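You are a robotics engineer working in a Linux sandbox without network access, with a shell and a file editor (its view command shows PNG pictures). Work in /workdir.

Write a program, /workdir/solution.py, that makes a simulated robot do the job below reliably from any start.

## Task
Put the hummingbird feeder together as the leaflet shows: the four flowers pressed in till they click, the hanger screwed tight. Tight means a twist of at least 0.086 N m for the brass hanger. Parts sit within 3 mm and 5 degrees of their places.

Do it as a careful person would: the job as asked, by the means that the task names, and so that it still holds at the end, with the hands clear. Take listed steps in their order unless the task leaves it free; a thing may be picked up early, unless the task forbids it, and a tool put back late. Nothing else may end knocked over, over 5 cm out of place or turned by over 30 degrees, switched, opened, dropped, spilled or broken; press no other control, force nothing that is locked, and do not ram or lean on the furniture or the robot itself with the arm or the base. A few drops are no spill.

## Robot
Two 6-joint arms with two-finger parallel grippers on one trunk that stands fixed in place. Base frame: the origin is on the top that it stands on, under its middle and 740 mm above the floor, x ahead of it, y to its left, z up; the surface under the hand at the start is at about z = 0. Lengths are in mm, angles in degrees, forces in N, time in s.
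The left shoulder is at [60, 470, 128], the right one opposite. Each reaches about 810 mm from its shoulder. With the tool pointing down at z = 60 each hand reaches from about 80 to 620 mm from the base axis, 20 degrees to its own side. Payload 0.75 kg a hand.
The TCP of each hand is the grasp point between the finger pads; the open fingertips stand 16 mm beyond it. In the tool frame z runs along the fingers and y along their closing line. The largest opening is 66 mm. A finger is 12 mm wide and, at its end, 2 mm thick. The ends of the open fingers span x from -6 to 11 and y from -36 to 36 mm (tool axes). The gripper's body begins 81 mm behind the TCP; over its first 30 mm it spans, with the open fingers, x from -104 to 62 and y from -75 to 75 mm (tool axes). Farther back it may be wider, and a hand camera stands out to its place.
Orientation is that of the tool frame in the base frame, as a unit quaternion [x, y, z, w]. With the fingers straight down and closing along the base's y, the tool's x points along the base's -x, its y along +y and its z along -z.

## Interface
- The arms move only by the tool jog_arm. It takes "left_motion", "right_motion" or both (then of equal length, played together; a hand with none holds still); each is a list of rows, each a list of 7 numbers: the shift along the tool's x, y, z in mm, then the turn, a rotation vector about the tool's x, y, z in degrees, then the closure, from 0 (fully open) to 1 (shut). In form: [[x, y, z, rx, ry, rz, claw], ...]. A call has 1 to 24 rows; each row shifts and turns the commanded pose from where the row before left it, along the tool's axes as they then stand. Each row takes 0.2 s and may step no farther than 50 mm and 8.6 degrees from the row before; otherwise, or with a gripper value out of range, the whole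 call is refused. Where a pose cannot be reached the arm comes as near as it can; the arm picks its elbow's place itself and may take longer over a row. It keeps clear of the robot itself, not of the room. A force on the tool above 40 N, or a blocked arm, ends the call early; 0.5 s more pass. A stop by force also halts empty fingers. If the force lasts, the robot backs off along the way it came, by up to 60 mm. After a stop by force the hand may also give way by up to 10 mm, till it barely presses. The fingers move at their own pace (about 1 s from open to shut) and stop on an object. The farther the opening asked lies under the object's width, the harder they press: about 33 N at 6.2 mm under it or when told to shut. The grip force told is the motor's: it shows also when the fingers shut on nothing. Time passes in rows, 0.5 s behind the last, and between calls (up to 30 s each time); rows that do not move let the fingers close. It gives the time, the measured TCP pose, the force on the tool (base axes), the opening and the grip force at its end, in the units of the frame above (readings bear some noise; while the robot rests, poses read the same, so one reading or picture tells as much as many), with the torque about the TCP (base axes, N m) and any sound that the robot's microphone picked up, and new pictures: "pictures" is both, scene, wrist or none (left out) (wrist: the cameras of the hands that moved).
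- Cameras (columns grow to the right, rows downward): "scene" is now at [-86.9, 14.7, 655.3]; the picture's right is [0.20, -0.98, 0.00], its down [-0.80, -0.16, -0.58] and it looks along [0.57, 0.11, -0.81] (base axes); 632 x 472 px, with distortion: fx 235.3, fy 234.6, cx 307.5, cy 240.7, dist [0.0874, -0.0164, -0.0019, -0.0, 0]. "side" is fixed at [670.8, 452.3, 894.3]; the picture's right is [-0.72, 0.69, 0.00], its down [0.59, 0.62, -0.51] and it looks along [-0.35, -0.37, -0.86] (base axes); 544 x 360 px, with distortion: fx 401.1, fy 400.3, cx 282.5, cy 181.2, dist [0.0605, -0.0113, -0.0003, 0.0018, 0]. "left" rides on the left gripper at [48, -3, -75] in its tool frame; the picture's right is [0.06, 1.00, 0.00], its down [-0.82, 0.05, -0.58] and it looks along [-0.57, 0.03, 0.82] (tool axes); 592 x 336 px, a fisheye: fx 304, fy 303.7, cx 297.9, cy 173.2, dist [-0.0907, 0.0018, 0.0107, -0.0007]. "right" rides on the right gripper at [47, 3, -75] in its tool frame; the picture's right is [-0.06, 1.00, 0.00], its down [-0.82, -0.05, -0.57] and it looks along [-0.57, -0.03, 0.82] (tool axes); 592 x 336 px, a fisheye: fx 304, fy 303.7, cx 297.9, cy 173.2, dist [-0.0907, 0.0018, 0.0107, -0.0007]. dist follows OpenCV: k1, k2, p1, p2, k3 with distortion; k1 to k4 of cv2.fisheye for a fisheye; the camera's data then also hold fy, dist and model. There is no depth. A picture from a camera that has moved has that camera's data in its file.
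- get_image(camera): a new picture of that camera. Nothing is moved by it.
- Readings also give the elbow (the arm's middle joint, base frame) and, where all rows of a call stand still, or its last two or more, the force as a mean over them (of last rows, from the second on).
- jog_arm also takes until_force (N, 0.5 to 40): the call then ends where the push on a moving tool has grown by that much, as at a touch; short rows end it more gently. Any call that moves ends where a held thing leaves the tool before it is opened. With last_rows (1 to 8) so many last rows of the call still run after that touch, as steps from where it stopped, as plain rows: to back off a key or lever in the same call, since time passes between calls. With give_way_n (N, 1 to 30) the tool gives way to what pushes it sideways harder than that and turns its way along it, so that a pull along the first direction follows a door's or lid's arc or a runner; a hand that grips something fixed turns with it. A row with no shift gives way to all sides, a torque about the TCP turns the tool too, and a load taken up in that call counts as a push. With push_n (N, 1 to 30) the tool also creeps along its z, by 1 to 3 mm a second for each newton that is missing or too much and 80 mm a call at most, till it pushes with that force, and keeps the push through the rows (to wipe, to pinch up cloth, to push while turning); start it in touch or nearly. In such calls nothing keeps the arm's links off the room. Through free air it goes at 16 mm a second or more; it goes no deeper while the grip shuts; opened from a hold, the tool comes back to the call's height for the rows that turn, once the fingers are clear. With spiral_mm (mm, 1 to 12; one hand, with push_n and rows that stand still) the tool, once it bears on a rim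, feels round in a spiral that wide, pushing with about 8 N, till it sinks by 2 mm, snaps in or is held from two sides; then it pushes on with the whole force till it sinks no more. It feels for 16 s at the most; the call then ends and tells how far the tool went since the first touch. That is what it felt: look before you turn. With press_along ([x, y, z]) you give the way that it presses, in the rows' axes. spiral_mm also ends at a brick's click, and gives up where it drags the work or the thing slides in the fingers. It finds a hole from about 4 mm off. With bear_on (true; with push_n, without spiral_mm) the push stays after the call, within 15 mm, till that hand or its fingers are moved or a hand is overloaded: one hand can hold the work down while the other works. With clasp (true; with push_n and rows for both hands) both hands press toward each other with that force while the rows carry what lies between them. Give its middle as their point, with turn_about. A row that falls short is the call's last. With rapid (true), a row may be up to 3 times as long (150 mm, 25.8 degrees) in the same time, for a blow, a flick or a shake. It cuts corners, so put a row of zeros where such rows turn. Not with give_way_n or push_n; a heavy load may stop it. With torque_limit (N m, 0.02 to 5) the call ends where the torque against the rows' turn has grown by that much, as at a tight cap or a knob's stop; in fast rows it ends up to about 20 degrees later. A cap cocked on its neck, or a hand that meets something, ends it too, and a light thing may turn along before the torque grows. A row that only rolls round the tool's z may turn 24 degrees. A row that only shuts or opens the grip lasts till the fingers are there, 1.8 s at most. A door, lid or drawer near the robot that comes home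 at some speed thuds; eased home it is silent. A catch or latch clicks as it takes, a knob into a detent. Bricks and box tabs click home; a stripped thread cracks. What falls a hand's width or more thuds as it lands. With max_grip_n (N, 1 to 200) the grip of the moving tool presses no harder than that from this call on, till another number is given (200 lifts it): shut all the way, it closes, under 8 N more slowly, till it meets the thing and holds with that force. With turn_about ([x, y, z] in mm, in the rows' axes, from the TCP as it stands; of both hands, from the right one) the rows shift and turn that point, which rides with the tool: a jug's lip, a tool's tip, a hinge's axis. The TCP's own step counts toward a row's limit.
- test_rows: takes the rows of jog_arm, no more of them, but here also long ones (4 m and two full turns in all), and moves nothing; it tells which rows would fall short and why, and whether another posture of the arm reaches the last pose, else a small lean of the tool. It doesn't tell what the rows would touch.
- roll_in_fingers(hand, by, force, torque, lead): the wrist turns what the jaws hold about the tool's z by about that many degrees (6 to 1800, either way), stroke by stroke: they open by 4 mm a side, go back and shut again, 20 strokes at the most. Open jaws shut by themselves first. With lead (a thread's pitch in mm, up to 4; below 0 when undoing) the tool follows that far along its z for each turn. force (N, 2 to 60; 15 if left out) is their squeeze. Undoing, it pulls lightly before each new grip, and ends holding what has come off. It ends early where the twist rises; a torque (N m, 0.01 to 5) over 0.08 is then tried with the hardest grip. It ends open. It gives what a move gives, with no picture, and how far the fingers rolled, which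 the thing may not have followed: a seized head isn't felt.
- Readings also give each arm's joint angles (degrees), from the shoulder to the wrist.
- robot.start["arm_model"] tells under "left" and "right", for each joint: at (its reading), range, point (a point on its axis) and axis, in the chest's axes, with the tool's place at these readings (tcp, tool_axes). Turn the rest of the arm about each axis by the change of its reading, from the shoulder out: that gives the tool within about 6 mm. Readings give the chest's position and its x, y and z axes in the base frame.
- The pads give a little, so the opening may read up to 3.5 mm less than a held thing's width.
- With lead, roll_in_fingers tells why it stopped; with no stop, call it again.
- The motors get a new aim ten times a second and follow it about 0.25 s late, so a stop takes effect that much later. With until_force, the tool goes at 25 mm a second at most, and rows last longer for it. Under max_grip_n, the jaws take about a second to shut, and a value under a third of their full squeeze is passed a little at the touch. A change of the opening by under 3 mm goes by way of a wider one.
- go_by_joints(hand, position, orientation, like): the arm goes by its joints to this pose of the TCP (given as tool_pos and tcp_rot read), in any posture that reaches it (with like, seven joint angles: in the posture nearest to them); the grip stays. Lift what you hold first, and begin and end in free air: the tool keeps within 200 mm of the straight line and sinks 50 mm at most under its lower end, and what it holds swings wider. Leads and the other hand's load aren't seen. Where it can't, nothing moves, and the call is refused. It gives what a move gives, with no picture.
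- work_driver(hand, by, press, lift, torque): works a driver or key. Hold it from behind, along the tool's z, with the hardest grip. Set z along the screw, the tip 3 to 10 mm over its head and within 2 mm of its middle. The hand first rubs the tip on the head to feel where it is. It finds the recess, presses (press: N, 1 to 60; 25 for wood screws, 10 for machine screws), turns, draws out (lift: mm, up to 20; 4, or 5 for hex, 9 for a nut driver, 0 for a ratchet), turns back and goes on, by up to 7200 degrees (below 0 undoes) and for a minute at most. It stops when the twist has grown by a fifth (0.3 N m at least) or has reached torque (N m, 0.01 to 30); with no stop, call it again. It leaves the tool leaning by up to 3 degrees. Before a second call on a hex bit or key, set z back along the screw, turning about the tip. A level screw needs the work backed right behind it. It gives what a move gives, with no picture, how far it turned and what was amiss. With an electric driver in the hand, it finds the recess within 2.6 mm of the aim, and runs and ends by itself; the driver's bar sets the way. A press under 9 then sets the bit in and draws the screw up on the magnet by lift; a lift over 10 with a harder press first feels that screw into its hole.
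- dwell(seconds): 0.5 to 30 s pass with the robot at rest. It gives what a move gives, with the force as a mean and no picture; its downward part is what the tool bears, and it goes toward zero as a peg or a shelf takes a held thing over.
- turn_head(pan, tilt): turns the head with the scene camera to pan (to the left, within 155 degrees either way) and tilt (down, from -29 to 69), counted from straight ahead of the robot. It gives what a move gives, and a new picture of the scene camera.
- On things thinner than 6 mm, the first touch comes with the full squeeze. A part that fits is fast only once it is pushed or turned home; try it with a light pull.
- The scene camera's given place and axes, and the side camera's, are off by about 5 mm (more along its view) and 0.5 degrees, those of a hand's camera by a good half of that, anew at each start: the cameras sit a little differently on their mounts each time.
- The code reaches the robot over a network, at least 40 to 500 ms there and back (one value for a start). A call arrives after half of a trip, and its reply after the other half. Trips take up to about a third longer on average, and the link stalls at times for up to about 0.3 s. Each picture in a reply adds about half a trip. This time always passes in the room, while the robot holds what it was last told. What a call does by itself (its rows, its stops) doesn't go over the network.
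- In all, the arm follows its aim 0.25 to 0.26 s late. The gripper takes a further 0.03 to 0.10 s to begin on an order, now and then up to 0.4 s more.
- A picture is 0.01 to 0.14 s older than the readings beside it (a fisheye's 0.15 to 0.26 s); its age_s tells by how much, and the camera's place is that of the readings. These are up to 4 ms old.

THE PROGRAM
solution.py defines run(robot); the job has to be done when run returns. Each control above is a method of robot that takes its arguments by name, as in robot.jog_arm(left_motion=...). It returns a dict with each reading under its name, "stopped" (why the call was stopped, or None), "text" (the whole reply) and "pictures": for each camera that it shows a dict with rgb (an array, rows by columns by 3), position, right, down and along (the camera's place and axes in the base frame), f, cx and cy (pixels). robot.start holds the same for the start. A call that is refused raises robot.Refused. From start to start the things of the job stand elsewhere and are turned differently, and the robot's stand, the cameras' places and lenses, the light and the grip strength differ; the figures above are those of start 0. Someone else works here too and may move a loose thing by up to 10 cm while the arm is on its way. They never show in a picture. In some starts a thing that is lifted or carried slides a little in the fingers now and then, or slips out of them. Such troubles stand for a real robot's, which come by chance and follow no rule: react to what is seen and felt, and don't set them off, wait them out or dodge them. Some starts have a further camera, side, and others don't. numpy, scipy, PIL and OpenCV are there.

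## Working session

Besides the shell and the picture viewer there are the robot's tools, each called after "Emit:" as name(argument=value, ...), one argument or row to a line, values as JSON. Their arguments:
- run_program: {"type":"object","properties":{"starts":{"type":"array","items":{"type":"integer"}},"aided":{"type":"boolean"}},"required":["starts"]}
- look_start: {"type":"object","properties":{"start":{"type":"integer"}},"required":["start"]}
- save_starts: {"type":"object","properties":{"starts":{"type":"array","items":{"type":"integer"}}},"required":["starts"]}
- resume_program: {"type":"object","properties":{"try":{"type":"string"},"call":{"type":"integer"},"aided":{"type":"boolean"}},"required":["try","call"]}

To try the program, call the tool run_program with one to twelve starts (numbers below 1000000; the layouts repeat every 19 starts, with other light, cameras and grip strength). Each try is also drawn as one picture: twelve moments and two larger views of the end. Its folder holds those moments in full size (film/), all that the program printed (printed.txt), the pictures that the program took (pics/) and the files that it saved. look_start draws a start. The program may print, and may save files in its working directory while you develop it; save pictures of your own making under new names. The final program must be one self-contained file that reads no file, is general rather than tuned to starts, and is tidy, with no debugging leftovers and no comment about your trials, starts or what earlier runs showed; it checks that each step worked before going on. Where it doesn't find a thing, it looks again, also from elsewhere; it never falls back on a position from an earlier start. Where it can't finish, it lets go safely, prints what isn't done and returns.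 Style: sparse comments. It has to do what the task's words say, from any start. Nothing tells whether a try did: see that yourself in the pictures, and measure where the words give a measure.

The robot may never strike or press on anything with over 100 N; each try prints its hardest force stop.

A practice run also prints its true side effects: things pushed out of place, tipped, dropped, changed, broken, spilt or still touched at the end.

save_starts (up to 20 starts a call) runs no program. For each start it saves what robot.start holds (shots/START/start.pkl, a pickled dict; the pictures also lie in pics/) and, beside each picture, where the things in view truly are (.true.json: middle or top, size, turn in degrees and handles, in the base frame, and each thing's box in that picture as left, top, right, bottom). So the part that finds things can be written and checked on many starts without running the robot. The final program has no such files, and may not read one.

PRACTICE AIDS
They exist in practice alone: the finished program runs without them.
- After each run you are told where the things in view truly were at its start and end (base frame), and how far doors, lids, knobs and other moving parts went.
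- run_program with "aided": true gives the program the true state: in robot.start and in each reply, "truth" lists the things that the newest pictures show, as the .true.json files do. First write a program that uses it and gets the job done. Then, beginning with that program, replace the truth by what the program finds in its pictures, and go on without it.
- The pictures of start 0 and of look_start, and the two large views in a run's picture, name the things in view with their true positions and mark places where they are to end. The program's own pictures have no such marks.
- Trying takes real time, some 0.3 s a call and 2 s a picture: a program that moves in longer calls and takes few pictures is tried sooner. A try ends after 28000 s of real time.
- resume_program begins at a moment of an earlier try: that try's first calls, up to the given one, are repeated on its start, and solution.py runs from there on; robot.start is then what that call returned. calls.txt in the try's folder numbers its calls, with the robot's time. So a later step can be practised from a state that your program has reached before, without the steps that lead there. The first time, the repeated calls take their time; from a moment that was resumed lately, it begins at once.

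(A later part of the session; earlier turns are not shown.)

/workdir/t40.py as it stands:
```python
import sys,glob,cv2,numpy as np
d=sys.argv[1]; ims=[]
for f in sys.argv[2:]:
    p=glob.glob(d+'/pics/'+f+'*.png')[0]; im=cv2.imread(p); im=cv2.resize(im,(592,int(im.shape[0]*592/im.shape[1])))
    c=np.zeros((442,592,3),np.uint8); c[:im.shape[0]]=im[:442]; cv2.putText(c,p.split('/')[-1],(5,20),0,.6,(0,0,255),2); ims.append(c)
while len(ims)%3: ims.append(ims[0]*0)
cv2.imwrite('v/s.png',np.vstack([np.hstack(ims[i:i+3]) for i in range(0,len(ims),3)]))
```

```bash
cd /workdir; ls runs/024_start3103/pics | grep png | awk -F_ '$1>290' | tr '\n' ' '; cat src/c_parts.py
```

```text
293_left.png 294_right.png 299_left.png 300_right.png 302_left.png 303_right.png 307_left.png 308_right.png 315_left.png 316_right.png 319_scene.png 321_right.png 323_right.png 325_right.png 328_right.png 336_scene.png 338_right.png 340_scene.png 342_right.png 344_right.png 346_left.png 349_right.png 351_right.png 353_right.png 355_right.png 357_right.png 360_right.png 362_left.png 364_right.png 366_right.png 368_left.png 370_right.png 373_left.png 375_right.png 377_left.png 379_right.png 381_left.png 383_right.png 385_left.png 387_left.png 389_right.png 392_left.png 394_right.png 396_left.png 398_right.png 400_left.png 403_scene.png 405_right.png 407_right.png 409_right.png 411_right.png 413_right.png 416_right.png 418_right.png 420_left.png 422_right.png 424_right.png 426_left.png 428_right.png 430_left.png 433_right.png 435_left.png 437_right.png 439_left.png 441_right.png 443_left.png 445_left.png 447_right.png 449_left.png 451_right.png 453_left.png 455_right.png 457_left.png 461_scene.png 463_right.png 465_right.png 467_right.png 469_right.png 473_scene.png 475_right.png 478_left.png 482_scene.png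 484_right.png 487_left.png 489_left.png 491_left.png 495_left.png 499_scene.png 501_right.png 507_scene.png 509_right.png 512_left.png 514_left.png 516_left.png 519_left.png 526_scene.png 528_right.png 530_left.png 533_scene.png 535_right.png 537_left.png 539_right.png 541_right.png 543_right.png 545_right.png 548_right.png 550_left.png 552_right.png 554_right.png 556_left.png 558_right.png 560_left.png 562_right.png 564_left.png 566_right.png 568_left.png 570_right.png 573_left.png 575_left.png 577_right.png 579_left.png 581_right.png 583_left.png 585_right.png 587_left.png 590_scene.png 592_right.png 594_right.png 596_right.png 598_right.png 600_right.png 602_right.png 604_left.png 606_right.png 609_right.png 611_left.png 613_right.png 615_left.png 617_right.png 619_left.png 621_right.png 623_left.png 625_right.png 627_left.png 629_left.png 631_right.png 633_left.png 635_right.png 637_left.png 639_right.png 641_left.png 

# ---------------------------------------------------------------- parts

@dataclass(eq=False)
class Grip:
    """A way to pinch a part on its axis, with the closing line square to that axis."""
    height: float       # on the part's axis
    pinch: tuple        # where that point lies in the tool frame
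    width: float
    opening: float
    leans: tuple        # least and greatest angle between the tool and the part's axis
    cost: float = 0
    yaw: float = None   # of the hand against the part, where the part is not round there


@dataclass(eq=False)
class Kind:
    name: str
    shape: Shape
    outline: list       # (radius, height) of discs that wrap it
    footprint: tuple    # radii between which it shows its colour from above
    marks: tuple        # heights at which it shows most of that colour
    period: float       # it looks the same when turned by this
    grips: list
    tilts: tuple = (0,)     # at which it can rest; it is only ever laid down at the first two
    count: int = 1
    mouth: float = 0    # its height above the table where it first meets the feeder
    seat: float = 0     # and where it ends
    max_lean: float = 40

    def __post_init__(self):
        self.radius = max(radius for radius, _ in self.outline)
        self.holds = [(grip, lean) for grip in self.grips for lean in range(grip.leans[0], grip.leans[1] + 1, 5)]

    def resting(self, point, tilt, yaw, spin=90):
        """Its pose with its middle over that point of a surface."""
        R = turn(UP, yaw) @ turn(EY, tilt) @ turn(UP, spin)
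        return Pose(point - R @ self.shape.middle * LEVEL - min((self.shape.points @ R[2]).min(), 0) * UP, R)


@dataclass(eq=False)
class Thing:
    kind: Kind
    pose: Pose
    place: int = None   # its number in the calibration

    def __post_init__(self):
        self.shape = self.kind.shape


PLATE_TOP, BOARD_TOP = 12.5, 16.0
BOARD_HALF = np.array([105.0, 65.0])
PORTS = circle(47.9, 0, 4)
PERCH = circle(91.9, 13, 300)
SPOKE = rod([76, 0, 13], [88, 0, 13], 8)
PETAL = np.vstack([Pose([7.54, 0, 23.3], turn(EY, -5.3))(lathe((1, -0.67), (1, 0.67), n=32) * [7.22, 7.35, 1]),
                   circle(10.2, 18.2, 20)[[-2, -1, 0, 1, 2]], [[0, 0, 18.2], [0, 0, 22.25]]])
BOARD = Shape('wood', [lattice([-1, 1], [-1, 1], [0, 1]) * [*BOARD_HALF, BOARD_TOP]])

BASIN = Kind('basin',
             Shape('red', drum=(75, 32), inset=Shape('yellow', [lathe((2.55, 49), (2.55, 77.8), n=16)]),
                   tubes=[(PERCH, 2.4)] + [(SPOKE @ turn(UP, 60 * k), 3.03) for k in range(6)]),
             outline=[(70, 0), (95, 15), (75, 31), (5, 78)], footprint=(86, 98), marks=(12,), period=60,
             grips=[Grip(63, (3, 0, 8), 5.5, 30, (-15, 30))])
COVER = Kind('cover',
             Shape('red', [lathe((73.4, 0), (74.8, 10.6), (72.4, PLATE_TOP), n=120), lathe((16.7, 11), (16.7, 28.7))],
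                   rims=[(0, 0, 28.7, 3.65, -1)] + [(x, y, PLATE_TOP, 5.5, -1) for x, y, _ in PORTS]),
             outline=[(75, 0), (75, PLATE_TOP), (17, 28)], footprint=(0, 70), marks=(12,), period=90,
             grips=[Grip(22, (3, 0, 9), 33, 56, (-15, 15))], mouth=68, seat=19.6)
FLOWER = Kind('flower',
              Shape('yellow', [lathe((2.6, 0), (4.44, 2.36), (4.73, 9.1), n=24), lathe((10.1, 9.1), (10.05, 19), n=32)]
                    + [PETAL @ turn(UP, 72 * k) for k in range(5)], rims=[(0, 0, 20.4, 2.7, -1)]),
              outline=[(5, 0), (10, 9), (15, 19), (15, 24)], footprint=(0, 11), marks=(16,), period=72,
              grips=[Grip(21.5, (3, 0, 10), 27, 46, (-90, 90)), Grip(21.5, (3.5, 0, 12.5), 27, 46, (-10, 10), cost=8),
                     Grip(12.5, (3.5, 0, 12.5), 20, 36, (105, 255))],
              tilts=(0, 74, 51, 180), count=4, mouth=32, seat=23)
CUP = Kind('ant guard cup',
           Shape('green', [lathe((20, 0), (23.8, 22))],
                 rims=[(0, 0, 22, 20.5, -1), (0, 0, 22, 7.5, 1), (0, 0, 22, 3.45, -1)]),
           outline=[(21, 0), (24, 22)], footprint=(0, 20), marks=(14,), period=20,
           grips=[Grip(15, (3, 0, 9), 45, 66, (-180, 175))], tilts=(0, 80, 180), mouth=77.5, seat=48.3)
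RING = Grip(66, (0, 0, -4), 4.7, 36, (-30, 30), yaw=0)
HANGER = Kind('hanger',
              Shape('yellow', [lathe((9.1, 0), (9.1, 20.9), (2.14, 25.2), n=32)],
                    [(circle(14.9, 0, 120)[:, [0, 2, 1]] + 66.1 * UP, 2.43),
                     (rod([0, 0, 25.2], [0, 0, 51.2], 32), 2.14)],
                    top=[lathe((9.4, 20.9), (2.14, 25.2), n=32)]),
              outline=[(9, 0), (9, 25), (5, 42), (17, 66), (12, 83)], footprint=(0, 8), marks=(12, 66), period=180,
              grips=[RING, Grip(35, (3.5, 0, 12), 4.3, 30, (-135, -45), yaw=90),
                     Grip(34, (3.5, 0, 12), 4.3, 30, (55, 135), yaw=90)],
              tilts=(0, 96), mouth=77.5, seat=70.3, max_lean=0)
FINGERTIPS = Grip(23, (3.7, 0, 16), 0, 10, (0, 0))
STEPS = (COVER, FLOWER, CUP, HANGER)
COVER_ON_BASIN = Shape('red', COVER.shape.hulls, [(PERCH - COVER.seat * UP, 2.4)], COVER.shape.rims, (75, PLATE_TOP),
                       Shape('yellow', [BASIN.shape.inset.points - COVER.seat * UP]))


def turned_right(view, kind, found):
    """The fit of the basin or the cover, turned onto its spokes or ports if they show clearly somewhere else."""
    if kind is BASIN:
        spokes = np.vstack([circle(r, 14, 6) for r in (79, 82, 85, 87)])
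        red, other = np.vstack([spokes, spokes]), np.vstack([spokes @ turn(UP, 5), spokes @ turn(UP, -5)])
    elif kind is COVER:
        red, other = ((PORTS[:, None] + circle(r, PLATE_TOP, 12)).reshape(-1, 3) for r in (7.5, 3.5))
    else:
        return found
    spins = np.arange(-kind.period / 2, kind.period / 2, 1.5)
    red, other = (view.project((found.pose * Pose(R=turn(UP, spins)))(points)) for points in (red, other))
    step = np.clip(view.sample(view.channel('red'), red) - view.sample(view.channel('red'), other), -0.1, 0.1)
    clarity = (step * view.shows(red) * view.shows(other)).sum(axis=1)
    if clarity.max() < 0.5 + 1.3 * clarity[abs(spins) < 2].max():
        return found
    return fit(view, found.shape, found.pose * upright([0, 0, 0], spins[np.argmax(clarity)]), reach=6, spin=3)


def locate(view, thing, radius, shift=0, **options):
    """The thing's fit near where it was; if that is poor, the best one within that radius."""
    guess = thing.pose.shifted(shift)
    found = fit(view, thing.shape, guess, **options)
    if found.good(0.8):
        return found
    spins = range(0, 180, 15) if thing.kind is HANGER and guess.tilt < 20 else [0]
    guesses = [guess * upright([0, 0, 0], spin) for spin in spins]
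    return max(found, search(view, thing.shape, guesses, radius, **options), key=Fit.merit)


def guesses_toward(view, kind, point, tilt, support, any_spin):
    """Poses of that tilt in which the part, at about that height, would show its colour toward the point."""
    eye, spins = view.pose.p, np.arange(0, kind.period, 22.5)
    if tilt % 180:
        turns = zip(*combinations(np.arange(0, 360, 22.5), spins[::2] if kind is FLOWER or any_spin else 90))
    else:
        turns = ((0, spin) for spin in spins)
    return [pose.shifted(eye + (point - eye) * (mark[2] - eye[2]) / (point[2] - eye[2]) - mark)
            for pose in (kind.resting(support * UP, tilt, yaw, spin) for yaw, spin in turns)
            for mark in pose(np.outer(kind.marks, UP))]


def recognise(view, kinds, point, room, fallen):
    """The (kind, fit) that best explains the colour seen toward that point, if any does.

    What has fallen may lean on other things in any way."""
    best, best_score = None, 0.25
    for kind in kinds:
        big = kind.radius > 50
        trials = [(tilt, support, False) for tilt in kind.tilts for support in room.supports(point, 45)]
        if fallen and kind is not BASIN and room.touches(Pose(point), balls(-10 * UP, kind.radius + 40)):
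            trials += [(tilt, 15, True) for tilt in range(0, 50 if big else 181, 20)]
        for tilt, support, leaning in trials:
            guesses = guesses_toward(view, kind, point, tilt, support, leaning)
            found = search(view, kind.shape, guesses, 30 if big else 12, keep=10 if tilt % 180 else 3, yaw=12,
                           tilt=12 if leaning else 8 if big else 2, slack=(15, 15, 15 if big or leaning else 2))
            score = found.share * (1 if kind is BASIN else view.overlap(kind.shape, found.pose)) - 0.1 * leaning
            if leaning:
                lowest = found.pose(kind.shape.points)[:, 2].min()
                rests = room.touches(found.pose, balls(kind.shape.points, 12)) and lowest > -8
            else:
                rests = support in room.supports(found.pose(kind.shape.middle), 3)
            if found.good(0.6, 30) and score > best_score and rests:
                best, best_score = (kind, turned_right(view, kind, found)), score
    return best
```

View /workdir/runs/024_start3103/film.png

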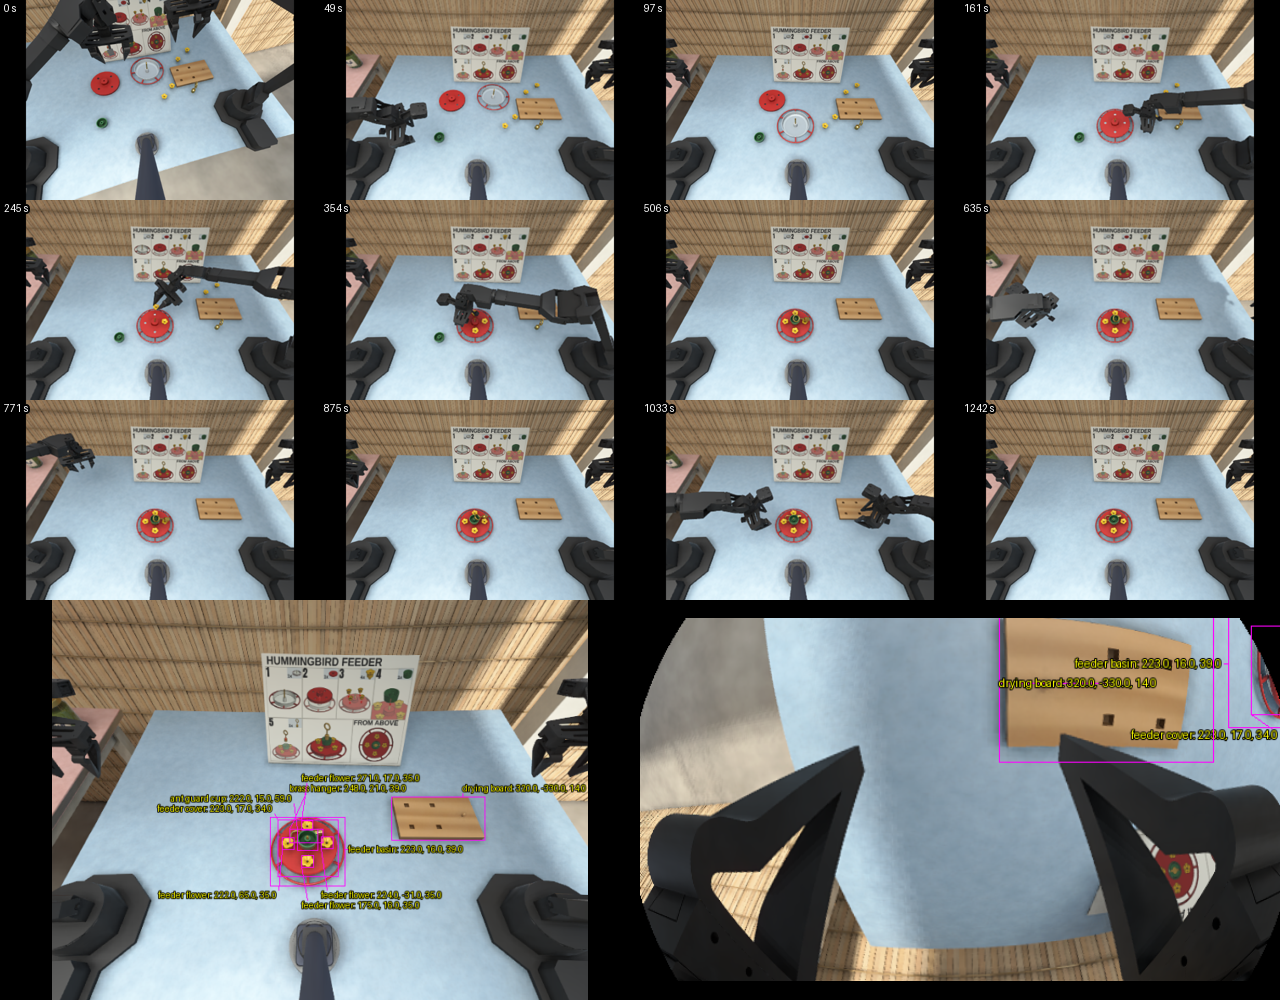

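```bash
cd /workdir && mkdir -p old/keep && cp -r runs/024_start3103 old/keep/ && du -sh old/keep; python t40.py runs/024_start3103 325_right 328_right 338_right 342_right 346_left 405_right 463_right 467_right 469_right 475_right 478_left 484_right && cp v/s.png v/s1.png && python t40.py runs/024_start3103 487_left 489_left 491_left 495_left 501_right 509_right 512_left 516_left 519_left 528_right 530_left 537_left
```

```text
72M	old/keep
```

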